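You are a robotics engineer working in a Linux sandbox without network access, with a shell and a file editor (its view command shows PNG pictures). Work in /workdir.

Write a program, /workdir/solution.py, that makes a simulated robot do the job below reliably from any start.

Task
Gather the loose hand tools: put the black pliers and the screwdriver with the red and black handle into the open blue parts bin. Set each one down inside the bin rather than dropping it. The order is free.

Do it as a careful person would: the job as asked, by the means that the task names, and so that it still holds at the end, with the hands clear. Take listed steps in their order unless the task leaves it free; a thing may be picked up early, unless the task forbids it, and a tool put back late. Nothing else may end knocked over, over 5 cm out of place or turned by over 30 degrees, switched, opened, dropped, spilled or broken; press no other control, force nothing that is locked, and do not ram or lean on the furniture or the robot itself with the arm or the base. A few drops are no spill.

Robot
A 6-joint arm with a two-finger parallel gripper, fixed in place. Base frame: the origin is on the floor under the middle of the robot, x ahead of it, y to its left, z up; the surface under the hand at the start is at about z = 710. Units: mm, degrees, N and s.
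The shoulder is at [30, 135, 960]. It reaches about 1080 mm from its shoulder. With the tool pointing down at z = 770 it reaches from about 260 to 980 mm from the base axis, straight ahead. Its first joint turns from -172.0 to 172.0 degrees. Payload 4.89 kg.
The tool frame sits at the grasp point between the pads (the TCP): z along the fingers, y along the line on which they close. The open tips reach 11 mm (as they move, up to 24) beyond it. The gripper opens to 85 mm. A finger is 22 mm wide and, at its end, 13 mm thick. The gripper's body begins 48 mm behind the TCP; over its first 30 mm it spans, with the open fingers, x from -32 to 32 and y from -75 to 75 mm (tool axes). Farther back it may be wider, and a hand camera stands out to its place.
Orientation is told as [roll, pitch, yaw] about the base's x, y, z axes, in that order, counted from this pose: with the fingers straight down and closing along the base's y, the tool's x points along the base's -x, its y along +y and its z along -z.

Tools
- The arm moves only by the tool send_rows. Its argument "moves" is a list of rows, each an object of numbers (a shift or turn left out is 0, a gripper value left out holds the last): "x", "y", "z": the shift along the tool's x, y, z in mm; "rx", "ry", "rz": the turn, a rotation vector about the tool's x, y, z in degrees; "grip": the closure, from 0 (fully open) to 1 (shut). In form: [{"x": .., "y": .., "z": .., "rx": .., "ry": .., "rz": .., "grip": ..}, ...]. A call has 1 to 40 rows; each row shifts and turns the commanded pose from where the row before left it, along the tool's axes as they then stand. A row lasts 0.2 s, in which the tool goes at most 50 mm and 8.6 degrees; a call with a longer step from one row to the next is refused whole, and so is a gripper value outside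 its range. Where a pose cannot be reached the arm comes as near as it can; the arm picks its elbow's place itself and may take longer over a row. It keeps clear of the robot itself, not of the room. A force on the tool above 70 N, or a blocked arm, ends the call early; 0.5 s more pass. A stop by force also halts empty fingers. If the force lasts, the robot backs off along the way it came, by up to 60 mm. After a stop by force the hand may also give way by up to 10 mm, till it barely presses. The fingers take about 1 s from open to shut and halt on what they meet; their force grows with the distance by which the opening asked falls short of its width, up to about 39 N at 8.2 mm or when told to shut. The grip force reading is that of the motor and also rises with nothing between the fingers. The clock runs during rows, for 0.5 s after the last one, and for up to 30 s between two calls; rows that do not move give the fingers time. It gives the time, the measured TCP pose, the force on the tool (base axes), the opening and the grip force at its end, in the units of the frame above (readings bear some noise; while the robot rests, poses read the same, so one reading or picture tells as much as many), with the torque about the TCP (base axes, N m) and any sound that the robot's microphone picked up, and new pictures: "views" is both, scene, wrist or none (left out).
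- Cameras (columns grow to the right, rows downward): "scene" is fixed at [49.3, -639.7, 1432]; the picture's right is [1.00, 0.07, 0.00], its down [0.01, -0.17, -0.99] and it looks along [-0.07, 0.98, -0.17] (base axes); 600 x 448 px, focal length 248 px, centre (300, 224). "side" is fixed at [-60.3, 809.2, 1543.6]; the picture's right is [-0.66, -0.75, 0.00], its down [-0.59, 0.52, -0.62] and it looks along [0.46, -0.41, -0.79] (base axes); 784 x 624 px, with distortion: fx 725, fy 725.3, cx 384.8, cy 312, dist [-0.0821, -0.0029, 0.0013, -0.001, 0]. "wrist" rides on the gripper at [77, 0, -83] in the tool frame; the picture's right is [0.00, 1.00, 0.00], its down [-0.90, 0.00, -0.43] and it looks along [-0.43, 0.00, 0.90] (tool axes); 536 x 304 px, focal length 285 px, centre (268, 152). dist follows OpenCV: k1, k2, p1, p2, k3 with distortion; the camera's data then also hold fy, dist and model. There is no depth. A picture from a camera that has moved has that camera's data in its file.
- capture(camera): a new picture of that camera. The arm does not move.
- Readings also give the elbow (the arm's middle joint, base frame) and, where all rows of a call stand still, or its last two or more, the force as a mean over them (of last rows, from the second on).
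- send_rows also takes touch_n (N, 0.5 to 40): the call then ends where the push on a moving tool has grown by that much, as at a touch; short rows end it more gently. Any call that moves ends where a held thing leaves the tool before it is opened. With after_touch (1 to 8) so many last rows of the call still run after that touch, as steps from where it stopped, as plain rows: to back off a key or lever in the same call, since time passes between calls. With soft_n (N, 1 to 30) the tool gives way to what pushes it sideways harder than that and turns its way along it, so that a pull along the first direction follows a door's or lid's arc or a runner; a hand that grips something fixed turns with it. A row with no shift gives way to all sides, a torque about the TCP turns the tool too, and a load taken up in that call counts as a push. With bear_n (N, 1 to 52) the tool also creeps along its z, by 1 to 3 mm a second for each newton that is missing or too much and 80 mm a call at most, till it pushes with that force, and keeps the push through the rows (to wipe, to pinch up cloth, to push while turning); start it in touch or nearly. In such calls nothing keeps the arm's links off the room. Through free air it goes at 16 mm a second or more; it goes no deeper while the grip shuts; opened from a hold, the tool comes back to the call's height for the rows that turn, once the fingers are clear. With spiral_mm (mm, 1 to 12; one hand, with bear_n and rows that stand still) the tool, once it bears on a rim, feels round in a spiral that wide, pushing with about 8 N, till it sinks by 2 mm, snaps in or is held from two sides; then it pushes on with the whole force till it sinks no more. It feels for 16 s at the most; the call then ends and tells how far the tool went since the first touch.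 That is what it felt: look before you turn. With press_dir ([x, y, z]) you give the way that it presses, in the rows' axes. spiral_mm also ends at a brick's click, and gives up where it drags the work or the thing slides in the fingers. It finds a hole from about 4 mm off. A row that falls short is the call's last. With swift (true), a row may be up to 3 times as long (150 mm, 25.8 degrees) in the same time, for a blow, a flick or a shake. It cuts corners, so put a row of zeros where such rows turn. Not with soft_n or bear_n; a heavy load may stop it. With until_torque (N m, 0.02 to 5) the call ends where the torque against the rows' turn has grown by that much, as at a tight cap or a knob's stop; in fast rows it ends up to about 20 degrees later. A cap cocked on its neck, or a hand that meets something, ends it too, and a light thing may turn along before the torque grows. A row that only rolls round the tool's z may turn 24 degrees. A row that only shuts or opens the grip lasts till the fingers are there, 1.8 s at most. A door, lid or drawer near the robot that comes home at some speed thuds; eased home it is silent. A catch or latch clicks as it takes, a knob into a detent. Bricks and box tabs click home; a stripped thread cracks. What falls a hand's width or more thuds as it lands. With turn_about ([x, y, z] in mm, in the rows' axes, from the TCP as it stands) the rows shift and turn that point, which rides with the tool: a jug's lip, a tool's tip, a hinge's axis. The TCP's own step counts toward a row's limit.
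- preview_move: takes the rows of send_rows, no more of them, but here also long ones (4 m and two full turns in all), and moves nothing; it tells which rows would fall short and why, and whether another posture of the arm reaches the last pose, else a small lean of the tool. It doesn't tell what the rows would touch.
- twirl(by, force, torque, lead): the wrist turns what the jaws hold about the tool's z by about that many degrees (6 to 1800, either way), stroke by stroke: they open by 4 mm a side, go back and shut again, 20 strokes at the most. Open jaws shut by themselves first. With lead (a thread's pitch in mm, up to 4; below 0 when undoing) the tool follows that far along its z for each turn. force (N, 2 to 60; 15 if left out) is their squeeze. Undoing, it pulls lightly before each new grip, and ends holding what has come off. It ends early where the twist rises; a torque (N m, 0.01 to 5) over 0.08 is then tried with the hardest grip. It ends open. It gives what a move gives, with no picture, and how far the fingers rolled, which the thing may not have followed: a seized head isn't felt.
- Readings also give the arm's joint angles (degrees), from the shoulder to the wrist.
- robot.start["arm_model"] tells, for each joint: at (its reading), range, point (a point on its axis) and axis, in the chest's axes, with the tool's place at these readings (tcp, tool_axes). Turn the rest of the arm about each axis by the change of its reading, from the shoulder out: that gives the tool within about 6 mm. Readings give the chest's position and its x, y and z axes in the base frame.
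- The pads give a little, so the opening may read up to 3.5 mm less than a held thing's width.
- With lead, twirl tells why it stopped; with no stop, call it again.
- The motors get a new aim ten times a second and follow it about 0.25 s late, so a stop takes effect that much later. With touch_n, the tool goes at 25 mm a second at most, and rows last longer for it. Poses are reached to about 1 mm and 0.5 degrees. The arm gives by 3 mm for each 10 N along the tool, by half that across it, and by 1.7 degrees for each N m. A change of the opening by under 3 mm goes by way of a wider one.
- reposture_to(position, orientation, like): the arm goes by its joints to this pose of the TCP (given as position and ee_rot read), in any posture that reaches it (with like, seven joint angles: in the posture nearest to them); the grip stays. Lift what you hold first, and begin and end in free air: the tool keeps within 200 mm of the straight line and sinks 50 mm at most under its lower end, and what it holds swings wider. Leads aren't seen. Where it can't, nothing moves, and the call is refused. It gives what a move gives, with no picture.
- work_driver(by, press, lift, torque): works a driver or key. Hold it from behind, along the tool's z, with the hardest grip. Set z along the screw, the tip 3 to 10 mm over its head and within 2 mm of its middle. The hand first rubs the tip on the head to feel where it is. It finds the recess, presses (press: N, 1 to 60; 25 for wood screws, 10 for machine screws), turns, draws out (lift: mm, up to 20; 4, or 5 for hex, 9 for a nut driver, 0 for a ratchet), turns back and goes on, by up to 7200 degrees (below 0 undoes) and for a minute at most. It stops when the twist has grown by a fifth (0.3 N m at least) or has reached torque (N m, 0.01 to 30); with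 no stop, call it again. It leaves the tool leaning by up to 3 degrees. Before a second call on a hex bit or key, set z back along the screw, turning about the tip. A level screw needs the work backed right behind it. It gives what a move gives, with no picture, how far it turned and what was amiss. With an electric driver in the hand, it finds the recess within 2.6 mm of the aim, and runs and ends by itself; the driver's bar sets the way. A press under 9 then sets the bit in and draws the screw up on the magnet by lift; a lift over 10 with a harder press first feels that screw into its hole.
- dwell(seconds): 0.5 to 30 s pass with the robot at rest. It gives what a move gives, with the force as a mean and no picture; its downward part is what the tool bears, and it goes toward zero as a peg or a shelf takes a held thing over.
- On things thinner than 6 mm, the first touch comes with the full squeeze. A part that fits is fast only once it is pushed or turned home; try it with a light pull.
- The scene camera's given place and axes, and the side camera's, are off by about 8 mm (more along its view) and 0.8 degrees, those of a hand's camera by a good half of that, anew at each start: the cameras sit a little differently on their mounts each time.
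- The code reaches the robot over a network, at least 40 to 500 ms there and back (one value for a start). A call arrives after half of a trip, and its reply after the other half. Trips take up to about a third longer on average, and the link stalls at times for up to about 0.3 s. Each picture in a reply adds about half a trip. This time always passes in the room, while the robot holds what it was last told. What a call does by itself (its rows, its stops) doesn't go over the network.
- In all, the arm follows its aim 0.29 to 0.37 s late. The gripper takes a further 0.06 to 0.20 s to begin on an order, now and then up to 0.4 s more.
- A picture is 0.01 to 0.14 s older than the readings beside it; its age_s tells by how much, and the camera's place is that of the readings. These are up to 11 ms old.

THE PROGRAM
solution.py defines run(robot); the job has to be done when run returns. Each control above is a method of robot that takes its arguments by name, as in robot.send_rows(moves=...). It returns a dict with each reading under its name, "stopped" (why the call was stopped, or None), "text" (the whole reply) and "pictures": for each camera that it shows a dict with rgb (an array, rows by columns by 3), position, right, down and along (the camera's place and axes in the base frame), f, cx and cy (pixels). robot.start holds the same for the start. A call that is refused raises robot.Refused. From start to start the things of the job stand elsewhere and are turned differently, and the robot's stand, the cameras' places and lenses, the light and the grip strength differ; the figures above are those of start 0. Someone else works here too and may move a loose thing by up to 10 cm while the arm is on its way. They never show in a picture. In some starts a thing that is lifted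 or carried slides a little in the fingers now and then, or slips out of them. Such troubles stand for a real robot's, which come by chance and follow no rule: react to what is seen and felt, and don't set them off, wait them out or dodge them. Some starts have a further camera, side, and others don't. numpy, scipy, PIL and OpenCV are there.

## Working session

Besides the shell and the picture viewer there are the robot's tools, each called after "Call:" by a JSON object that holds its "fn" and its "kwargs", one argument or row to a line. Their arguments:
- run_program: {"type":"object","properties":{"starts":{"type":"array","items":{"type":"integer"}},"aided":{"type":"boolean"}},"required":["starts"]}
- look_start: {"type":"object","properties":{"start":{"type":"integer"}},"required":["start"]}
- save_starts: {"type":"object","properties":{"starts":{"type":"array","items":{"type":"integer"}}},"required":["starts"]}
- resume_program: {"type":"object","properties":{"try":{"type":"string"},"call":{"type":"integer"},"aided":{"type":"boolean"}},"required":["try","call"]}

Start 0 reads:
clock: 0.0
position: [508.2, 236.5, 999.6]
ee_rot: [0.0, 0.0, 0.0]
contact_force: [-0.8, 0.7, 0.1]
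ft_torque: [-0.01, 0.0, 0.02]
finger_gap: 85.3
finger_force: 0.1
joint angles: [12.5, 3.2, 0.0, 108.2, 111.3, 90.0, 12.5]
elbow: [79.5, 13.4, 1382.7]
chest position: [0.0, 0.0, 960.1]
chest axes: [[1.0, 0.0, 0.0], [0.0, 1.0, 0.0], [0.0, 0.0, 1.0]]
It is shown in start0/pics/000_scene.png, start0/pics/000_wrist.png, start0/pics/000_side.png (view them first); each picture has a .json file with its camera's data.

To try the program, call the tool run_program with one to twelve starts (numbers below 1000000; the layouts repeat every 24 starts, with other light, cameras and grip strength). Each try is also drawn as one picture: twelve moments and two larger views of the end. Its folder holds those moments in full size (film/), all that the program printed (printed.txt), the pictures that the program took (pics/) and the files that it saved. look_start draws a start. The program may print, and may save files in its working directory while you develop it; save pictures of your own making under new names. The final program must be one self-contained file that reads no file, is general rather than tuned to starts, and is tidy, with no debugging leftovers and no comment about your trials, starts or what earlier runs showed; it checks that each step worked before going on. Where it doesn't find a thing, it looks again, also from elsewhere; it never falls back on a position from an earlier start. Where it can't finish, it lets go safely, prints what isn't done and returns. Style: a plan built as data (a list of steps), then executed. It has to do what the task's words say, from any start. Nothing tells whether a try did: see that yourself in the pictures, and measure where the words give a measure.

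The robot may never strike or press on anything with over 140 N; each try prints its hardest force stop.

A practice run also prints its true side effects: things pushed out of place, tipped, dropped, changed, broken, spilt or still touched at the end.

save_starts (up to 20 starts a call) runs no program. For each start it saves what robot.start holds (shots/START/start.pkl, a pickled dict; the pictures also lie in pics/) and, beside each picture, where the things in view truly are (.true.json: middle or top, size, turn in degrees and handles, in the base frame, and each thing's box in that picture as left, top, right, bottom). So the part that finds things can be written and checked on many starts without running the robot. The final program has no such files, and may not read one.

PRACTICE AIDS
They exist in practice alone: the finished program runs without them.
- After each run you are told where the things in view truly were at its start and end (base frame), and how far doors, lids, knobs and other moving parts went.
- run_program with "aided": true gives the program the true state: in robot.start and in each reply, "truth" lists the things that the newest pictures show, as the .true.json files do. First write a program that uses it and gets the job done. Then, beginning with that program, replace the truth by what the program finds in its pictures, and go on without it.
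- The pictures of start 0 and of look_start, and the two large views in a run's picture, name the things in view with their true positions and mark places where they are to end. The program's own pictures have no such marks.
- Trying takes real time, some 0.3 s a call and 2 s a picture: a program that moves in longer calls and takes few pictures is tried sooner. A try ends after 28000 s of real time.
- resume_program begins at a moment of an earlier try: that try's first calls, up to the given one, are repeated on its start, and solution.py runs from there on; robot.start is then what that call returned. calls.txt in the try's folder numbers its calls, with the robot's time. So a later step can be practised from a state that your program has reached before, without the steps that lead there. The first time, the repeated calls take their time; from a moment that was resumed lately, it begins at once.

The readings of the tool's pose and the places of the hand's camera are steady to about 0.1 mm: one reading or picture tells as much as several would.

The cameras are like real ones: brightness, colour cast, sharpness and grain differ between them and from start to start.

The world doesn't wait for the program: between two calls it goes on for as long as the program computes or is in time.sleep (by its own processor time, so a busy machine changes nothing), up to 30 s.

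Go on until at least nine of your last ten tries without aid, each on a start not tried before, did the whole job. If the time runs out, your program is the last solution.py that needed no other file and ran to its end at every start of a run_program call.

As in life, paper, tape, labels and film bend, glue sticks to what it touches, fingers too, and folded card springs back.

```bash
cd /workdir; ls -laR . | head -50; cat start0/pics/*.json; nproc; python3 -c "import cv2,scipy,numpy,sys;print(cv2.__version__,scipy.__version__,numpy.__version__,sys.version)"; pip list 2>/dev/null
```

```text
.:
total 16
drwxr-xr-x  4 agent agent 4096 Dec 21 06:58 .
drwxr-xr-x 22 root  root  4096 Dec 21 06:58 ..
drwxr-xr-x  2 agent agent 4096 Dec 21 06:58 pics
drwxr-xr-x  3 agent agent 4096 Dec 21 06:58 start0

./pics:
total 8
drwxr-xr-x 2 agent agent 4096 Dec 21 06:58 .
drwxr-xr-x 4 agent agent 4096 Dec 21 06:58 ..

./start0:
total 12
drwxr-xr-x 3 agent agent 4096 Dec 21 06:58 .
drwxr-xr-x 4 agent agent 4096 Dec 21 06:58 ..
drwxr-xr-x 2 agent agent 4096 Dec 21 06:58 pics

./start0/pics:
total 1092
drwxr-xr-x 2 agent agent   4096 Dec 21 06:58 .
drwxr-xr-x 3 agent agent   4096 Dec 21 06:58 ..
-rw-r--r-- 1 agent agent    195 Jan  1  1970 000_scene.json
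-rw-r--r-- 1 agent agent 322012 Jan  1  1970 000_scene.png
-rw-r--r-- 1 agent agent    274 Jan  1  1970 000_side.json
-rw-r--r-- 1 agent agent 567302 Jan  1  1970 000_side.png
-rw-r--r-- 1 agent agent    192 Jan  1  1970 000_wrist.json
-rw-r--r-- 1 agent agent 202129 Jan  1  1970 000_wrist.png
{"position": [49.3, -639.7, 1432.0], "right": [0.9975, 0.0702, 0.0], "down": [0.0117, -0.1659, -0.9861], "along": [-0.0692, 0.9836, -0.1663], "f": 248.5, "cx": 300.0, "cy": 224.0, "age_s": 0.048}{"position": [-60.3, 809.2, 1543.6], "right": [-0.6626, -0.749, 0.0], "down": [-0.5895, 0.5216, -0.6168], "along": [0.462, -0.4087, -0.7871], "f": 725.0, "cx": 384.8, "cy": 312.0, "fy": 725.3, "dist": [-0.0821, -0.0029, 0.0013, -0.001, 0], "model": "radial", "age_s": 0.023}{"position": [430.9, 236.7, 1082.8], "right": [-0.0002, 1.0, 0.001], "down": [0.9031, -0.0002, 0.4295], "along": [0.4295, 0.001, -0.9031], "f": 284.9, "cx": 268.0, "cy": 152.0, "age_s": 0.022}2
4.12.0 1.16.1 2.3.5 3.13.15 (main, Aug  5 2026, 12:25:43) [GCC 15.3.0]
```

View /workdir/start0/pics/000_scene.png

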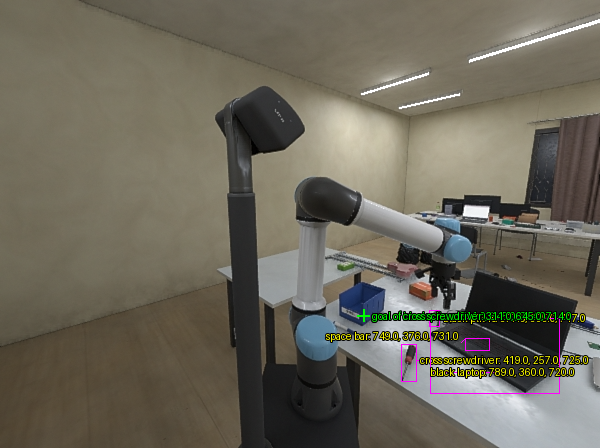

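View /workdir/start0/pics/000_wrist.png

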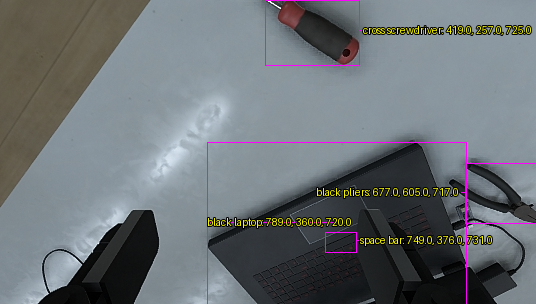

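View /workdir/start0/pics/000_side.png

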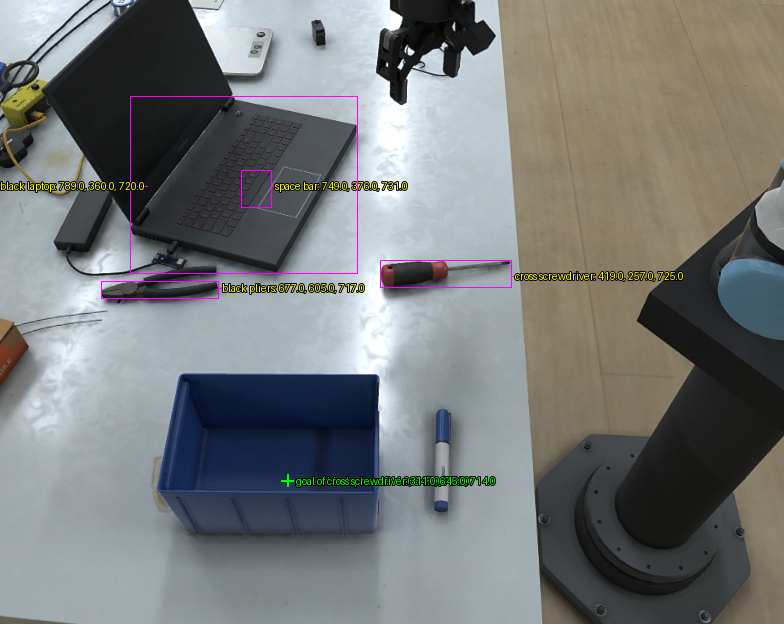

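Call:
{"fn": "save_starts", "kwargs": {
  "starts": [0,1,2,3,4,5,6,7,8,9,10,11,12,13,14,15,16,17,18,19]
}}

```text
shots/0: start.pkl, pics/000_scene.true.json, pics/000_wrist.true.json, pics/000_side.true.json
shots/1: start.pkl, pics/000_scene.true.json, pics/000_wrist.true.json, pics/000_side.true.json
shots/2: start.pkl, pics/000_scene.true.json, pics/000_wrist.true.json, pics/000_side.true.json
shots/3: start.pkl, pics/000_scene.true.json, pics/000_wrist.true.json, pics/000_side.true.json
shots/4: start.pkl, pics/000_scene.true.json, pics/000_wrist.true.json, pics/000_side.true.json
shots/5: start.pkl, pics/000_scene.true.json, pics/000_wrist.true.json, pics/000_side.true.json
shots/6: start.pkl, pics/000_scene.true.json, pics/000_wrist.true.json, pics/000_side.true.json
shots/7: start.pkl, pics/000_scene.true.json, pics/000_wrist.true.json, pics/000_side.true.json
shots/8: start.pkl, pics/000_scene.true.json, pics/000_wrist.true.json, pics/000_side.true.json
shots/9: start.pkl, pics/000_scene.true.json, pics/000_wrist.true.json, pics/000_side.true.json
shots/10: start.pkl, pics/000_scene.true.json, pics/000_wrist.true.json, pics/000_side.true.json
shots/11: start.pkl, pics/000_scene.true.json, pics/000_wrist.true.json, pics/000_side.true.json
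shots/12: start.pkl, pics/000_scene.true.json, pics/000_wrist.true.json, pics/000_side.true.json
shots/13: start.pkl, pics/000_scene.true.json, pics/000_wrist.true.json, pics/000_side.true.json
shots/14: start.pkl, pics/000_scene.true.json, pics/000_wrist.true.json, pics/000_side.true.json
shots/15: start.pkl, pics/000_scene.true.json, pics/000_wrist.true.json, pics/000_side.true.json
shots/16: start.pkl, pics/000_scene.true.json, pics/000_wrist.true.json, pics/000_side.true.json
shots/17: start.pkl, pics/000_scene.true.json, pics/000_wrist.true.json, pics/000_side.true.json
shots/18: start.pkl, pics/000_scene.true.json, pics/000_wrist.true.json, pics/000_side.true.json
shots/19: start.pkl, pics/000_scene.true.json, pics/000_wrist.true.json, pics/000_side.true.json
```

Call:
{"fn": "save_starts", "kwargs": {
  "starts": [20,21,22,23,24,25,26,27,28,29,30,31,32,33,34,35,36,37,38,39]
}}

```text
shots/20: start.pkl, pics/000_scene.true.json, pics/000_wrist.true.json, pics/000_side.true.json
shots/21: start.pkl, pics/000_scene.true.json, pics/000_wrist.true.json, pics/000_side.true.json
shots/22: start.pkl, pics/000_scene.true.json, pics/000_wrist.true.json, pics/000_side.true.json
shots/23: start.pkl, pics/000_scene.true.json, pics/000_wrist.true.json, pics/000_side.true.json
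shots/24: start.pkl, pics/000_scene.true.json, pics/000_wrist.true.json, pics/000_side.true.json
shots/25: start.pkl, pics/000_scene.true.json, pics/000_wrist.true.json, pics/000_side.true.json
shots/26: start.pkl, pics/000_scene.true.json, pics/000_wrist.true.json, pics/000_side.true.json
shots/27: start.pkl, pics/000_scene.true.json, pics/000_wrist.true.json, pics/000_side.true.json
shots/28: start.pkl, pics/000_scene.true.json, pics/000_wrist.true.json, pics/000_side.true.json
shots/29: start.pkl, pics/000_scene.true.json, pics/000_wrist.true.json, pics/000_side.true.json
shots/30: start.pkl, pics/000_scene.true.json, pics/000_wrist.true.json, pics/000_side.true.json
shots/31: start.pkl, pics/000_scene.true.json, pics/000_wrist.true.json, pics/000_side.true.json
shots/32: start.pkl, pics/000_scene.true.json, pics/000_wrist.true.json, pics/000_side.true.json
shots/33: start.pkl, pics/000_scene.true.json, pics/000_wrist.true.json, pics/000_side.true.json
shots/34: start.pkl, pics/000_scene.true.json, pics/000_wrist.true.json, pics/000_side.true.json
shots/35: start.pkl, pics/000_scene.true.json, pics/000_wrist.true.json, pics/000_side.true.json
shots/36: start.pkl, pics/000_scene.true.json, pics/000_wrist.true.json, pics/000_side.true.json
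shots/37: start.pkl, pics/000_scene.true.json, pics/000_wrist.true.json, pics/000_side.true.json
shots/38: start.pkl, pics/000_scene.true.json, pics/000_wrist.true.json, pics/000_side.true.json
shots/39: start.pkl, pics/000_scene.true.json, pics/000_wrist.true.json, pics/000_side.true.json
```

```bash
cd /workdir; ls shots/0/pics; for c in scene wrist side; do cat shots/0/pics/000_$c.true.json; echo; done; python3 -c "
import pickle
s=pickle.load(open('shots/0/start.pkl','rb'))
for k,v in s.items():
    if k=='pictures':
        for c,p in v.items(): print(c,{a:(b if a!='rgb' else b.shape) for a,b in p.items()})
    else: print(k,repr(v))
"
```

```text
000_scene.json
000_scene.png
000_scene.true.json
000_side.json
000_side.png
000_side.true.json
000_wrist.json
000_wrist.png
000_wrist.true.json
{"time_s": 0.0, "things": [{"name": "black pliers", "centre": [677.0, 605.0, 717.0], "size": [172.0, 38.0, 14.0], "yaw": -120.0, "tilt": 0, "foot_top_z": [710.0, 724.0], "box": [429, 310, 439, 326]}, {"name": "parts bin", "top": [311.0, 645.0, 714.0], "size": [136.0, 221.0], "yaw": -41.0}, {"name": "cross screwdriver", "centre": [419.0, 257.0, 725.0], "size": [204.0, 34.0, 31.0], "yaw": -120.0, "tilt": 0, "foot_top_z": [710.0, 741.0], "handles": [[447.0, 306.0, 725.0]], "box": [401, 344, 416, 381]}, {"name": "space bar", "centre": [749.0, 376.0, 731.0], "handles": [[749.0, 376.0, 732.0]], "moves": "slides", "axis": [0.0, 0.0, -1.0], "now": -0.0, "shut_open": [0.0, 2.0], "box": [465, 338, 489, 350]}, {"name": "black laptop", "centre": [789.0, 360.0, 720.0], "size": [360.0, 255.0, 21.0], "yaw": -60.0, "tilt": 0, "foot_top_z": [710.0, 731.0], "box": [430, 318, 559, 393]}]}
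{"time_s": 0.0, "things": [{"name": "black pliers", "centre": [677.0, 605.0, 717.0], "size": [172.0, 38.0, 14.0], "yaw": -120.0, "tilt": 0, "foot_top_z": [710.0, 724.0], "box": [465, 163, 536, 223]}, {"name": "parts bin", "top": [311.0, 645.0, 714.0], "size": [136.0, 221.0], "yaw": -41.0}, {"name": "cross screwdriver", "centre": [419.0, 257.0, 725.0], "size": [204.0, 34.0, 31.0], "yaw": -120.0, "tilt": 0, "foot_top_z": [710.0, 741.0], "handles": [[447.0, 306.0, 725.0]], "box": [265, 0, 359, 65]}, {"name": "space bar", "centre": [749.0, 376.0, 731.0], "handles": [[749.0, 376.0, 732.0]], "moves": "slides", "axis": [0.0, 0.0, -1.0], "now": -0.0, "shut_open": [0.0, 2.0], "box": [325, 232, 356, 252]}, {"name": "black laptop", "centre": [789.0, 360.0, 720.0], "size": [360.0, 255.0, 21.0], "yaw": -60.0, "tilt": 0, "foot_top_z": [710.0, 731.0], "box": [207, 142, 466, 304]}]}
{"time_s": 0.0, "things": [{"name": "black pliers", "centre": [677.0, 605.0, 717.0], "size": [172.0, 38.0, 14.0], "yaw": -120.0, "tilt": 0, "foot_top_z": [710.0, 724.0], "box": [101, 281, 218, 298]}, {"name": "parts bin", "top": [311.0, 645.0, 714.0], "size": [136.0, 221.0], "yaw": -41.0}, {"name": "cross screwdriver", "centre": [419.0, 257.0, 725.0], "size": [204.0, 34.0, 31.0], "yaw": -120.0, "tilt": 0, "foot_top_z": [710.0, 741.0], "handles": [[447.0, 306.0, 725.0]], "box": [380, 260, 511, 287]}, {"name": "space bar", "centre": [749.0, 376.0, 731.0], "handles": [[749.0, 376.0, 732.0]], "moves": "slides", "axis": [0.0, 0.0, -1.0], "now": -0.0, "shut_open": [0.0, 2.0], "box": [241, 170, 271, 207]}, {"name": "black laptop", "centre": [789.0, 360.0, 720.0], "size": [360.0, 255.0, 21.0], "yaw": -60.0, "tilt": 0, "foot_top_z": [710.0, 731.0], "box": [130, 96, 357, 273]}]}
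stopped None
text 'clock: 0.0\nposition: [508.2, 236.5, 999.6]\nee_rot: [0.0, 0.0, 0.0]\ncontact_force: [-0.8, 0.7, 0.1]\nft_torque: [-0.01, 0.0, 0.02]\nfinger_gap: 85.3\nfinger_force: 0.1\njoint angles: [12.5, 3.2, 0.0, 108.2, 111.3, 90.0, 12.5]\nelbow: [79.5, 13.4, 1382.7]\nchest position: [0.0, 0.0, 960.1]\nchest axes: [[1.0, 0.0, 0.0], [0.0, 1.0, 0.0], [0.0, 0.0, 1.0]]'
clock 0.0
position [508.2, 236.5, 999.6]
ee_rot [0.0, 0.0, 0.0]
contact_force [-0.8, 0.7, 0.1]
ft_torque [-0.01, 0.0, 0.02]
finger_gap 85.3
finger_force 0.1
joint angles [12.5, 3.2, 0.0, 108.2, 111.3, 90.0, 12.5]
elbow [79.5, 13.4, 1382.7]
chest position [0.0, 0.0, 960.1]
chest axes [[1.0, 0.0, 0.0], [0.0, 1.0, 0.0], [0.0, 0.0, 1.0]]
scene {'position': array([  49.3, -639.7, 1432. ]), 'right': array([0.9975, 0.0702, 0.    ]), 'down': array([ 0.0117, -0.1659, -0.9861]), 'along': array([-0.0692,  0.9836, -0.1663]), 'f': 248.5, 'cx': 300.0, 'cy': 224.0, 'age_s': 0.048, 'rgb': (448, 600, 3)}
wrist {'position': array([ 430.9,  236.7, 1082.8]), 'right': array([-2.e-04,  1.e+00,  1.e-03]), 'down': array([ 9.031e-01, -2.000e-04,  4.295e-01]), 'along': array([ 0.4295,  0.001 , -0.9031]), 'f': 284.9, 'cx': 268.0, 'cy': 152.0, 'age_s': 0.022, 'rgb': (304, 536, 3)}
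side {'position': array([ -60.3,  809.2, 1543.6]), 'right': array([-0.6626, -0.749 ,  0.    ]), 'down': array([-0.5895,  0.5216, -0.6168]), 'along': array([ 0.462 , -0.4087, -0.7871]), 'f': 725.0, 'cx': 384.8, 'cy': 312.0, 'fy': 725.3, 'dist': array([-0.0821, -0.0029,  0.0013, -0.001 ,  0.    ]), 'model': 'radial', 'age_s': 0.023, 'rgb': (624, 784, 3)}
arm_model {'at': [12.49, 3.19, 0.0, 108.16, 111.35, 89.99, 12.49], 'range': [[-170.0, 170.0], [-95.0, 112.0], [0.0, 0.0], [2.0, 164.0], [-66.0, 273.0], [-170.0, 170.0], [-175.0, 175.0]], 'point': [[60.0, 0.0, 0.0], [30.2, 134.7, 0.0], [30.2, 134.7, 0.0], [81.5, 11.9, 424.3], [438.0, 90.9, 281.7], [410.6, 214.9, 281.7], [508.2, 236.5, 181.7]], 'axis': [[0.0, 0.0, 1.0], [-0.2162, 0.9763, 0.0], [0.0, 0.0, 0.0], [-0.2162, 0.9763, 0.0], [0.2162, -0.9763, 0.0], [-0.9763, -0.2162, 0.0], [0.0, 0.0001, -1.0]], 'slides': [False, False, False, False, False, False, False], 'tcp': [508.2, 236.5, 39.6], 'tool_axes': [[-1.0, 0.0, 0.0], [0.0, 1.0, 0.0001], [0.0, 0.0001, -1.0]]}
```

```bash
cd /workdir; cat > tab.py <<'E'
import pickle,json,glob,numpy as np
for i in range(40):
    s=pickle.load(open(f'shots/{i}/start.pkl','rb'))
    T={}
    for c in ('scene','wrist','side'):
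        t=json.load(open(f'shots/{i}/pics/000_{c}.true.json'))
        print(i,c,t) if i==-1 else None
    print(i,list(s['pictures']),s['position'],s['ee_rot'],{c:(p['rgb'].shape[:2],round(p['f']),np.round(p['position']).tolist()) for c,p in s['pictures'].items()})
E
python3 tab.py
```

```text
0 ['scene', 'wrist', 'side'] [508.2, 236.5, 999.6] [0.0, 0.0, 0.0] {'scene': ((448, 600), 248, [49.0, -640.0, 1432.0]), 'wrist': ((304, 536), 285, [431.0, 237.0, 1083.0]), 'side': ((624, 784), 725, [-60.0, 809.0, 1544.0])}
1 ['scene', 'wrist', 'side'] [273.0, 516.9, 945.5] [0.0, 0.0, 0.1] {'scene': ((448, 600), 291, [54.0, -493.0, 1427.0]), 'wrist': ((304, 536), 285, [196.0, 517.0, 1029.0]), 'side': ((624, 784), 724, [582.0, 231.0, 1562.0])}
2 ['scene', 'wrist', 'side'] [590.6, 91.0, 973.9] [0.0, 0.0, 0.0] {'scene': ((448, 600), 201, [222.0, 646.0, 1264.0]), 'wrist': ((304, 536), 285, [514.0, 91.0, 1057.0]), 'side': ((624, 784), 611, [69.0, 1048.0, 1373.0])}
3 ['scene', 'wrist', 'side'] [513.7, 224.0, 955.3] [0.0, 0.0, 0.0] {'scene': ((448, 600), 228, [224.0, 649.0, 1424.0]), 'wrist': ((304, 536), 285, [437.0, 224.0, 1038.0]), 'side': ((624, 784), 635, [-231.0, 649.0, 1532.0])}
4 ['scene', 'wrist', 'side'] [139.8, 489.8, 992.3] [0.0, 0.0, 0.0] {'scene': ((448, 600), 282, [403.0, -492.0, 1268.0]), 'wrist': ((304, 536), 285, [63.0, 489.0, 1075.0]), 'side': ((624, 784), 667, [955.0, 261.0, 1486.0])}
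5 ['scene', 'wrist', 'side'] [287.2, 468.8, 943.8] [0.0, 0.0, 0.1] {'scene': ((448, 600), 214, [223.0, 646.0, 1260.0]), 'wrist': ((304, 536), 285, [210.0, 468.0, 1027.0]), 'side': ((624, 784), 693, [-311.0, 560.0, 1332.0])}
6 ['scene', 'wrist', 'side'] [232.1, 417.0, 975.7] [0.0, 0.0, 0.0] {'scene': ((448, 600), 244, [400.0, 647.0, 1264.0]), 'wrist': ((304, 536), 285, [155.0, 417.0, 1059.0]), 'side': ((624, 784), 620, [840.0, 777.0, 1559.0])}
7 ['scene', 'wrist', 'side'] [167.2, 512.6, 976.6] [0.0, 0.0, 0.0] {'scene': ((448, 600), 234, [399.0, -492.0, 1426.0]), 'wrist': ((304, 536), 285, [91.0, 513.0, 1060.0]), 'side': ((624, 784), 658, [567.0, 1158.0, 1368.0])}
8 ['scene', 'wrist', 'side'] [451.6, 437.0, 928.8] [0.0, 0.0, 0.0] {'scene': ((448, 600), 291, [54.0, -640.0, 1432.0]), 'wrist': ((304, 536), 285, [374.0, 437.0, 1012.0]), 'side': ((624, 784), 666, [-218.0, 756.0, 1621.0])}
9 ['scene', 'wrist', 'side'] [181.5, 439.4, 977.0] [0.0, 0.0, 0.0] {'scene': ((448, 600), 227, [222.0, 645.0, 1265.0]), 'wrist': ((304, 536), 285, [104.0, 440.0, 1060.0]), 'side': ((624, 784), 786, [627.0, 1372.0, 1746.0])}
10 ['scene', 'wrist', 'side'] [-57.7, 612.6, 924.7] [0.0, 0.0, 0.0] {'scene': ((448, 600), 241, [396.0, 503.0, 1264.0]), 'wrist': ((304, 536), 285, [-134.0, 612.0, 1008.0]), 'side': ((624, 784), 748, [650.0, 170.0, 1482.0])}
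11 ['scene', 'wrist', 'side'] [448.0, 444.3, 949.3] [0.0, 0.0, 0.0] {'scene': ((448, 600), 235, [54.0, 648.0, 1424.0]), 'wrist': ((304, 536), 285, [371.0, 444.0, 1033.0]), 'side': ((624, 784), 779, [-177.0, 1203.0, 1369.0])}
12 ['scene', 'wrist', 'side'] [294.3, 408.5, 977.4] [0.0, 0.0, 0.1] {'scene': ((448, 600), 236, [402.0, 649.0, 1424.0]), 'wrist': ((304, 536), 285, [217.0, 408.0, 1060.0]), 'side': ((624, 784), 632, [796.0, 72.0, 1497.0])}
13 ['scene', 'wrist', 'side'] [54.5, 516.5, 963.1] [0.0, 0.0, 0.0] {'scene': ((448, 600), 204, [398.0, 647.0, 1264.0]), 'wrist': ((304, 536), 285, [-22.0, 516.0, 1046.0]), 'side': ((624, 784), 714, [130.0, 1341.0, 1430.0])}
14 ['scene', 'wrist', 'side'] [-27.1, 453.9, 977.9] [0.0, 0.0, 0.0] {'scene': ((448, 600), 220, [398.0, 646.0, 1424.0]), 'wrist': ((304, 536), 285, [-104.0, 454.0, 1061.0]), 'side': ((624, 784), 767, [-345.0, 842.0, 1388.0])}
15 ['scene', 'wrist', 'side'] [373.3, 239.6, 960.5] [0.0, 0.0, 0.0] {'scene': ((448, 600), 244, [222.0, 649.0, 1424.0]), 'wrist': ((304, 536), 285, [297.0, 239.0, 1044.0]), 'side': ((624, 784), 714, [-428.0, 732.0, 1367.0])}
16 ['scene', 'wrist', 'side'] [432.3, 412.2, 934.7] [0.0, 0.0, 0.0] {'scene': ((448, 600), 306, [54.0, 649.0, 1424.0]), 'wrist': ((304, 536), 285, [356.0, 412.0, 1018.0]), 'side': ((624, 784), 722, [-262.0, 498.0, 1504.0])}
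17 ['scene', 'wrist', 'side'] [188.0, 506.4, 959.3] [0.0, 0.0, 0.0] {'scene': ((448, 600), 226, [398.0, 648.0, 1264.0]), 'wrist': ((304, 536), 285, [110.0, 507.0, 1042.0]), 'side': ((624, 784), 583, [785.0, 770.0, 1560.0])}
18 ['scene', 'wrist', 'side'] [439.4, 422.3, 1022.7] [0.0, 0.0, 0.0] {'scene': ((448, 600), 248, [54.0, 502.0, 1424.0]), 'wrist': ((304, 536), 285, [362.0, 422.0, 1106.0]), 'side': ((624, 784), 611, [-369.0, 581.0, 1527.0])}
19 ['scene', 'wrist', 'side'] [37.9, 621.6, 1020.3] [0.0, 0.0, 0.0] {'scene': ((448, 600), 213, [397.0, 649.0, 1424.0]), 'wrist': ((304, 536), 285, [-39.0, 621.0, 1104.0]), 'side': ((624, 784), 614, [682.0, 1000.0, 1508.0])}
20 ['scene', 'wrist', 'side'] [517.0, 216.2, 940.3] [0.0, 0.0, 0.0] {'scene': ((448, 600), 300, [55.0, 500.0, 1424.0]), 'wrist': ((304, 536), 285, [441.0, 217.0, 1024.0]), 'side': ((624, 784), 786, [987.0, 993.0, 1803.0])}
21 ['scene', 'wrist', 'side'] [492.3, 368.5, 1025.4] [0.0, 0.0, 0.0] {'scene': ((448, 600), 232, [221.0, -490.0, 1272.0]), 'wrist': ((304, 536), 285, [416.0, 368.0, 1108.0]), 'side': ((624, 784), 651, [796.0, 1084.0, 1363.0])}
22 ['scene', 'wrist', 'side'] [199.5, 391.9, 1011.6] [0.0, 0.0, 0.0] {'scene': ((448, 600), 230, [54.0, 646.0, 1265.0]), 'wrist': ((304, 536), 285, [123.0, 392.0, 1095.0]), 'side': ((624, 784), 782, [64.0, 1286.0, 1324.0])}
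23 ['scene', 'wrist', 'side'] [196.7, 513.5, 953.8] [0.0, 0.0, 0.0] {'scene': ((448, 600), 267, [400.0, 648.0, 1264.0]), 'wrist': ((304, 536), 285, [119.0, 513.0, 1037.0]), 'side': ((624, 784), 679, [950.0, 1074.0, 1380.0])}
24 ['scene', 'wrist', 'side'] [134.9, 605.9, 921.4] [0.0, 0.0, 0.0] {'scene': ((448, 600), 229, [56.0, -495.0, 1267.0]), 'wrist': ((304, 536), 285, [58.0, 606.0, 1004.0]), 'side': ((624, 784), 744, [491.0, 1096.0, 1517.0])}
25 ['scene', 'wrist', 'side'] [528.3, 187.9, 975.1] [0.0, 0.0, 0.0] {'scene': ((448, 600), 230, [402.0, 500.0, 1424.0]), 'wrist': ((304, 536), 285, [452.0, 187.0, 1058.0]), 'side': ((624, 784), 786, [531.0, 95.0, 1583.0])}
26 ['scene', 'wrist', 'side'] [19.4, 470.5, 990.6] [0.0, 0.0, 0.0] {'scene': ((448, 600), 235, [53.0, 645.0, 1265.0]), 'wrist': ((304, 536), 285, [-58.0, 470.0, 1074.0]), 'side': ((624, 784), 743, [426.0, 1255.0, 1394.0])}
27 ['scene', 'wrist', 'side'] [601.7, 118.1, 992.3] [0.0, 0.0, 0.0] {'scene': ((448, 600), 201, [226.0, 651.0, 1425.0]), 'wrist': ((304, 536), 285, [525.0, 118.0, 1076.0]), 'side': ((624, 784), 576, [279.0, 1150.0, 1437.0])}
28 ['scene', 'wrist', 'side'] [497.7, 326.1, 953.8] [0.0, 0.1, 0.1] {'scene': ((448, 600), 248, [224.0, 498.0, 1264.0]), 'wrist': ((304, 536), 285, [421.0, 326.0, 1037.0]), 'side': ((624, 784), 740, [-93.0, 802.0, 1515.0])}
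29 ['scene', 'wrist', 'side'] [-67.5, 568.6, 971.1] [0.0, 0.0, 0.1] {'scene': ((448, 600), 252, [225.0, -641.0, 1434.0]), 'wrist': ((304, 536), 285, [-144.0, 568.0, 1054.0]), 'side': ((624, 784), 599, [930.0, 908.0, 1419.0])}
30 ['scene', 'wrist', 'side'] [317.7, 367.0, 972.7] [0.0, 0.0, 0.0] {'scene': ((448, 600), 216, [226.0, 502.0, 1265.0]), 'wrist': ((304, 536), 285, [241.0, 367.0, 1056.0]), 'side': ((624, 784), 613, [917.0, 672.0, 1507.0])}
31 ['scene', 'wrist', 'side'] [188.5, 434.0, 951.9] [0.0, 0.0, 0.0] {'scene': ((448, 600), 255, [398.0, 642.0, 1253.0]), 'wrist': ((304, 536), 285, [111.0, 434.0, 1035.0]), 'side': ((624, 784), 588, [745.0, -158.0, 1393.0])}
32 ['scene', 'wrist', 'side'] [408.1, 375.4, 1025.2] [0.0, 0.0, 0.0] {'scene': ((448, 600), 234, [53.0, 646.0, 1424.0]), 'wrist': ((304, 536), 285, [331.0, 375.0, 1108.0]), 'side': ((624, 784), 712, [-141.0, 939.0, 1618.0])}
33 ['scene', 'wrist', 'side'] [129.2, 546.4, 1013.1] [0.0, 0.0, 0.0] {'scene': ((448, 600), 301, [56.0, 650.0, 1425.0]), 'wrist': ((304, 536), 285, [53.0, 546.0, 1096.0]), 'side': ((624, 784), 549, [969.0, 612.0, 1516.0])}
34 ['scene', 'wrist', 'side'] [289.4, 417.3, 992.1] [0.0, 0.0, 0.0] {'scene': ((448, 600), 242, [55.0, 654.0, 1425.0]), 'wrist': ((304, 536), 285, [213.0, 417.0, 1075.0]), 'side': ((624, 784), 786, [939.0, -127.0, 1444.0])}
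35 ['scene', 'wrist', 'side'] [165.5, 592.6, 934.5] [0.0, 0.0, 0.0] {'scene': ((448, 600), 276, [398.0, 503.0, 1264.0]), 'wrist': ((304, 536), 285, [88.0, 592.0, 1018.0]), 'side': ((624, 784), 584, [810.0, 564.0, 1594.0])}
36 ['scene', 'wrist', 'side'] [-18.9, 453.6, 953.8] [0.0, 0.0, 0.0] {'scene': ((448, 600), 256, [398.0, 647.0, 1424.0]), 'wrist': ((304, 536), 285, [-96.0, 453.0, 1037.0]), 'side': ((624, 784), 686, [666.0, 32.0, 1556.0])}
37 ['scene', 'wrist', 'side'] [-66.7, 426.1, 1000.2] [0.0, 0.0, 0.0] {'scene': ((448, 600), 224, [396.0, 649.0, 1424.0]), 'wrist': ((304, 536), 285, [-144.0, 426.0, 1084.0]), 'side': ((624, 784), 661, [139.0, 1171.0, 1602.0])}
38 ['scene', 'wrist', 'side'] [-18.0, 456.7, 946.0] [0.0, 0.0, 0.0] {'scene': ((448, 600), 245, [218.0, 650.0, 1410.0]), 'wrist': ((304, 536), 285, [-95.0, 457.0, 1029.0]), 'side': ((624, 784), 751, [712.0, 1185.0, 1400.0])}
39 ['scene', 'wrist', 'side'] [487.3, 370.4, 955.6] [0.0, 0.0, 0.0] {'scene': ((448, 600), 267, [221.0, 499.0, 1423.0]), 'wrist': ((304, 536), 285, [410.0, 370.0, 1038.0]), 'side': ((624, 784), 723, [-440.0, 604.0, 1384.0])}
```

```bash
cd /workdir; mkdir -p v; cat > mont.py <<'E'
import pickle,json,cv2,numpy as np,sys
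def load(i): return pickle.load(open(f'shots/{i}/start.pkl','rb'))
def mont(ims,cols,name,labels=None):
    h=max(a.shape[0] for a in ims);w=max(a.shape[1] for a in ims)
    rows=(len(ims)+cols-1)//cols
    M=np.zeros((rows*h,cols*w,3),np.uint8)
    for k,a in enumerate(ims):
        a=np.ascontiguousarray(a).copy()
        if labels: cv2.putText(a,str(labels[k]),(4,18),0,0.6,(255,255,0),2)
        M[k//cols*h:k//cols*h+a.shape[0],k%cols*w:k%cols*w+a.shape[1]]=a
    cv2.imwrite(name,M[...,::-1])
if __name__=='__main__':
    for b in range(4):
        ids=list(range(b*6,b*6+6))
        mont([load(i)['pictures']['side']['rgb'] for i in ids],3,f'v/side{b}.png',ids)
    ids=list(range(24))
    mont([load(i)['pictures']['wrist']['rgb'] for i in ids],4,f'v/wrist.png',ids)
    mont([load(i)['pictures']['scene']['rgb'] for i in ids[:12]],4,f'v/scene.png',ids)
    for i in range(40):
        T={}
        for c in ('scene','wrist','side'):
            for t in json.load(open(f'shots/{i}/pics/000_{c}.true.json'))['things']: T[t['name']]=t
        print(i,load(i)['position'],' | '.join(f"{n[:12]} {[int(v) for v in t.get('centre',t.get('top'))]} {[int(v) for v in t.get('size',[])]} {t.get('yaw')}" for n,t in sorted(T.items()) if n!='space bar'))
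E
python3 mont.py
```

```text
0 [508.2, 236.5, 999.6] black laptop [789, 360, 720] [360, 255, 21] -60.0 | black pliers [677, 605, 717] [172, 38, 14] -120.0 | cross screwd [419, 257, 725] [204, 34, 31] -120.0 | parts bin [311, 645, 714] [136, 221] -41.0
1 [273.0, 516.9, 945.5] black pliers [606, 676, 717] [172, 38, 14] -120.0 | cross screwd [355, 528, 725] [204, 34, 31] -68.0 | marker pen [127, 552, 719] [135, 20, 18] -45.0 | parts bin [311, 876, 772] [150, 235, 125] -140.0 | pliers handl [618, 661, 717] [] None
2 [590.6, 91.0, 973.9] black laptop [753, 325, 720] [360, 255, 21] -60.0 | black laptop [889, 404, 858] [] None | black pliers [641, 570, 717] [172, 38, 14] -120.0 | black wire [824, -155, 712] [] None | cross screwd [336, 350, 725] [204, 34, 31] -24.0 | laptop power [899, 248, 731] [] None | parts bin [291, 694, 714] [136, 221] 177.0
3 [513.7, 224.0, 955.3] black laptop [682, 396, 720] [360, 255, 21] -60.0 | black laptop [818, 474, 858] [] None | black pliers [571, 641, 717] [172, 38, 14] -120.0 | cross screwd [334, 330, 725] [204, 34, 31] 101.0 | laptop charg [628, 581, 722] [10, 11, 29] 117.0 | laptop power [828, 318, 731] [] None | parts bin [296, 805, 714] [136, 221] 42.0
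4 [139.8, 489.8, 992.3] black pliers [642, 570, 717] [172, 38, 14] -120.0 | cross screwd [374, 265, 725] [204, 34, 31] -39.0 | marker pen [163, 445, 719] [135, 20, 18] -45.0 | parts bin [330, 575, 772] [150, 235, 125] 47.0
5 [287.2, 468.8, 943.8] black pliers [606, 676, 717] [172, 38, 14] -120.0 | cross screwd [420, 701, 725] [204, 34, 31] 59.0 | marker pen [127, 552, 719] [135, 20, 18] -45.0 | parts bin [240, 819, 772] [150, 235, 125] -76.0 | pliers handl [618, 661, 717] [] None
6 [232.1, 417.0, 975.7] black pliers [642, 641, 717] [172, 38, 14] -120.0 | cross screwd [413, 577, 725] [204, 34, 31] 157.0 | marker pen [163, 516, 719] [135, 20, 18] -45.0 | parts bin [251, 788, 772] [150, 235, 125] -69.0
7 [167.2, 512.6, 976.6] black pliers [642, 570, 717] [172, 38, 14] -120.0 | cross screwd [307, 242, 725] [204, 34, 31] -13.0 | marker pen [163, 445, 719] [135, 20, 18] -45.0 | parts bin [462, 723, 772] [150, 235, 125] -6.0
8 [451.6, 437.0, 928.8] black laptop [789, 431, 720] [360, 255, 21] -60.0 | black pliers [677, 676, 717] [172, 38, 14] -120.0 | blue circuit [721, 634, 714] [52, 20, 8] 31.0 | cross screwd [334, 412, 725] [204, 34, 31] 170.0 | laptop charg [734, 616, 722] [10, 11, 29] 117.0 | marker pen [198, 552, 719] [135, 20, 18] -45.0 | parts bin [260, 784, 772] [150, 235, 125] -10.0 | pliers handl [689, 660, 717] [] None
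9 [181.5, 439.4, 977.0] black pliers [712, 641, 717] [172, 38, 14] -120.0 | cross screwd [501, 512, 725] [204, 34, 31] -176.0 | marker pen [233, 516, 719] [135, 20, 18] -45.0 | parts bin [397, 716, 772] [150, 235, 125] -45.0
10 [-57.7, 612.6, 924.7] black pliers [606, 676, 717] [172, 38, 14] -120.0 | cross screwd [450, 715, 725] [204, 34, 31] -123.0 | marker pen [127, 552, 719] [135, 20, 18] -45.0 | parts bin [251, 814, 772] [150, 235, 125] -141.0
11 [448.0, 444.3, 949.3] black laptop [718, 360, 720] [360, 255, 21] -60.0 | black laptop [854, 439, 858] [] None | black pliers [606, 605, 717] [172, 38, 14] -120.0 | blue circuit [650, 563, 714] [52, 20, 8] 31.0 | cross screwd [280, 403, 725] [204, 34, 31] -165.0 | cut cable ti [664, 746, 711] [] None | laptop charg [694, 636, 716] [] None | laptop charg [663, 545, 722] [10, 11, 29] 117.0 | marker pen [127, 481, 719] [135, 20, 18] -45.0 | parts bin [185, 725, 772] [150, 235, 125] 75.0 | pliers handl [619, 590, 717] [] None
12 [294.3, 408.5, 977.4] black pliers [677, 676, 717] [172, 38, 14] -120.0 | cross screwd [468, 345, 725] [204, 34, 31] 74.0 | marker pen [198, 552, 719] [135, 20, 18] -45.0 | parts bin [434, 724, 772] [150, 235, 125] -121.0
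13 [54.5, 516.5, 963.1] black pliers [606, 676, 717] [172, 38, 14] -120.0 | cross screwd [318, 420, 725] [204, 34, 31] -3.0 | marker pen [127, 552, 719] [135, 20, 18] -45.0 | parts bin [275, 862, 714] [136, 221] -174.0
14 [-27.1, 453.9, 977.9] black pliers [642, 641, 717] [172, 38, 14] -120.0 | cross screwd [408, 474, 725] [204, 34, 31] 6.0 | marker pen [163, 516, 719] [135, 20, 18] -45.0 | parts bin [303, 732, 714] [136, 221] -16.0
15 [373.3, 239.6, 960.5] black pliers [642, 641, 717] [172, 38, 14] -120.0 | cross screwd [314, 433, 725] [204, 34, 31] 79.0 | marker pen [163, 516, 719] [135, 20, 18] -45.0 | parts bin [240, 776, 714] [136, 221] -73.0
16 [432.3, 412.2, 934.7] black laptop [718, 360, 720] [360, 255, 21] -60.0 | black laptop [854, 439, 858] [] None | black pliers [606, 605, 717] [172, 38, 14] -120.0 | blue circuit [650, 563, 714] [52, 20, 8] 31.0 | cross screwd [328, 513, 725] [204, 34, 31] 49.0 | laptop charg [694, 636, 716] [] None | laptop charg [663, 545, 722] [10, 11, 29] 117.0 | marker pen [127, 481, 719] [135, 20, 18] -45.0 | parts bin [264, 758, 772] [150, 235, 125] 159.0 | pliers handl [619, 590, 717] [] None
17 [188.0, 506.4, 959.3] black pliers [571, 641, 717] [172, 38, 14] -120.0 | cross screwd [300, 324, 725] [204, 34, 31] -64.0 | marker pen [92, 516, 719] [135, 20, 18] -45.0 | parts bin [294, 819, 772] [150, 235, 125] -180.0
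18 [439.4, 422.3, 1022.7] black laptop [753, 396, 720] [360, 255, 21] -60.0 | black pliers [642, 641, 717] [172, 38, 14] -120.0 | blue circuit [686, 598, 714] [52, 20, 8] 31.0 | cross screwd [389, 283, 725] [204, 34, 31] 71.0 | laptop charg [698, 581, 722] [10, 11, 29] 117.0 | marker pen [163, 516, 719] [135, 20, 18] -45.0 | parts bin [332, 891, 714] [136, 221] 147.0 | pliers handl [654, 625, 717] [] None
19 [37.9, 621.6, 1020.3] black pliers [606, 605, 717] [172, 38, 14] -120.0 | cross screwd [443, 259, 725] [204, 34, 31] 107.0 | marker pen [127, 481, 719] [135, 20, 18] -45.0 | parts bin [322, 582, 772] [150, 235, 125] -13.0
20 [517.0, 216.2, 940.3] black laptop [718, 431, 720] [360, 255, 21] -60.0 | black pliers [606, 676, 717] [172, 38, 14] -120.0 | black wire [789, -49, 712] [] None | cross screwd [368, 394, 725] [204, 34, 31] -77.0 | laptop power [864, 353, 731] [] None | parts bin [190, 744, 714] [136, 221] -102.0
21 [492.3, 368.5, 1025.4] black laptop [718, 360, 720] [360, 255, 21] -60.0 | black laptop [854, 439, 858] [] None | black pliers [606, 605, 717] [172, 38, 14] -120.0 | blue circuit [650, 563, 714] [52, 20, 8] 31.0 | cross screwd [304, 305, 725] [204, 34, 31] 120.0 | laptop charg [663, 545, 722] [10, 11, 29] 117.0 | parts bin [294, 833, 714] [136, 221] -32.0 | pliers handl [619, 590, 717] [] None
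22 [199.5, 391.9, 1011.6] black pliers [606, 605, 717] [172, 38, 14] -120.0 | cross screwd [402, 495, 725] [204, 34, 31] 43.0 | marker pen [127, 481, 719] [135, 20, 18] -45.0 | parts bin [312, 795, 714] [136, 221] -12.0
23 [196.7, 513.5, 953.8] black pliers [712, 641, 717] [172, 38, 14] -120.0 | cross screwd [459, 541, 725] [204, 34, 31] -4.0 | marker pen [233, 516, 719] [135, 20, 18] -45.0 | parts bin [376, 834, 772] [150, 235, 125] -44.0
24 [134.9, 605.9, 921.4] black pliers [677, 605, 717] [172, 38, 14] -120.0 | cross screwd [419, 257, 725] [204, 34, 31] -120.0 | marker pen [198, 481, 719] [135, 20, 18] -45.0 | parts bin [311, 645, 772] [150, 235, 125] -41.0
25 [528.3, 187.9, 975.1] black laptop [718, 431, 720] [360, 255, 21] -60.0 | black pliers [606, 676, 717] [172, 38, 14] -120.0 | black wire [789, -49, 712] [] None | cross screwd [356, 528, 725] [204, 34, 31] -68.0 | laptop power [864, 353, 731] [] None | parts bin [312, 876, 714] [136, 221] -140.0
26 [19.4, 470.5, 990.6] black pliers [642, 570, 717] [172, 38, 14] -120.0 | cross screwd [336, 350, 725] [204, 34, 31] -24.0 | marker pen [163, 445, 719] [135, 20, 18] -45.0 | parts bin [291, 694, 772] [150, 235, 125] 177.0
27 [601.7, 118.1, 992.3] black laptop [682, 396, 720] [360, 255, 21] -60.0 | black laptop [818, 474, 858] [] None | black pliers [571, 641, 717] [172, 38, 14] -120.0 | black servo [955, 36, 732] [54, 20, 44] -25.0 | black wire [754, -84, 712] [] None | cross screwd [334, 330, 725] [204, 34, 31] 101.0 | laptop power [828, 318, 731] [] None | parts bin [296, 806, 714] [136, 221] 42.0
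28 [497.7, 326.1, 953.8] black laptop [753, 325, 720] [360, 255, 21] -60.0 | black laptop [889, 404, 858] [] None | black pliers [641, 570, 717] [172, 38, 14] -120.0 | blue circuit [686, 528, 714] [52, 20, 8] 31.0 | cross screwd [374, 265, 725] [204, 34, 31] -39.0 | laptop charg [729, 601, 716] [] None | laptop charg [698, 510, 722] [10, 11, 29] 117.0 | marker pen [162, 446, 719] [135, 20, 18] -45.0 | parts bin [330, 575, 772] [150, 235, 125] 47.0 | pliers handl [654, 555, 717] [] None
29 [-67.5, 568.6, 971.1] black pliers [606, 676, 717] [172, 38, 14] -120.0 | cross screwd [420, 701, 725] [204, 34, 31] 59.0 | marker pen [127, 552, 719] [135, 20, 18] -45.0
30 [317.7, 367.0, 972.7] black pliers [642, 641, 717] [172, 38, 14] -120.0 | cross screwd [413, 577, 725] [204, 34, 31] 157.0 | marker pen [163, 516, 719] [135, 20, 18] -45.0 | parts bin [251, 788, 714] [136, 221] -69.0
31 [188.5, 434.0, 951.9] black pliers [642, 570, 717] [172, 38, 14] -120.0 | cross screwd [307, 242, 725] [204, 34, 31] -13.0 | marker pen [163, 445, 719] [135, 20, 18] -45.0 | parts bin [462, 723, 714] [136, 221] -6.0
32 [408.1, 375.4, 1025.2] black pliers [677, 676, 717] [172, 38, 14] -120.0 | cross screwd [334, 412, 725] [204, 34, 31] 170.0 | marker pen [198, 552, 719] [135, 20, 18] -45.0 | parts bin [260, 784, 714] [136, 221] -10.0
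33 [129.2, 546.4, 1013.1] black pliers [712, 641, 717] [172, 38, 14] -120.0 | cross screwd [501, 512, 725] [204, 34, 31] -176.0 | marker pen [233, 516, 719] [135, 20, 18] -45.0 | parts bin [397, 716, 772] [150, 235, 125] -45.0
34 [289.4, 417.3, 992.1] black pliers [606, 676, 717] [172, 38, 14] -120.0 | cross screwd [450, 715, 725] [204, 34, 31] -123.0 | marker pen [127, 552, 719] [135, 20, 18] -45.0 | parts bin [251, 814, 714] [136, 221] -141.0
35 [165.5, 592.6, 934.5] black pliers [606, 605, 717] [172, 38, 14] -120.0 | cross screwd [280, 403, 725] [204, 34, 31] -165.0 | marker pen [127, 481, 719] [135, 20, 18] -45.0 | parts bin [185, 725, 772] [150, 235, 125] 75.0
36 [-18.9, 453.6, 953.8] black pliers [677, 676, 717] [172, 38, 14] -120.0 | cross screwd [468, 345, 725] [204, 34, 31] 74.0 | marker pen [198, 552, 719] [135, 20, 18] -45.0 | parts bin [434, 724, 714] [136, 221] -121.0
37 [-66.7, 426.1, 1000.2] black pliers [606, 676, 717] [172, 38, 14] -120.0 | cross screwd [318, 420, 725] [204, 34, 31] -3.0 | marker pen [127, 552, 719] [135, 20, 18] -45.0 | parts bin [275, 862, 714] [136, 221] -174.0
38 [-18.0, 456.7, 946.0] black pliers [642, 641, 717] [172, 38, 14] -120.0 | cross screwd [408, 474, 725] [204, 34, 31] 6.0 | marker pen [163, 516, 719] [135, 20, 18] -45.0 | parts bin [303, 732, 714] [136, 221] -16.0
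39 [487.3, 370.4, 955.6] black laptop [753, 396, 720] [360, 255, 21] -60.0 | black laptop [889, 474, 858] [] None | black pliers [642, 641, 717] [172, 38, 14] -120.0 | blue circuit [686, 598, 714] [52, 20, 8] 31.0 | cross screwd [314, 433, 725] [204, 34, 31] 79.0 | laptop charg [698, 581, 722] [10, 11, 29] 117.0 | marker pen [163, 516, 719] [135, 20, 18] -45.0 | parts bin [240, 776, 714] [136, 221] -73.0 | pliers handl [654, 625, 717] [] None
```

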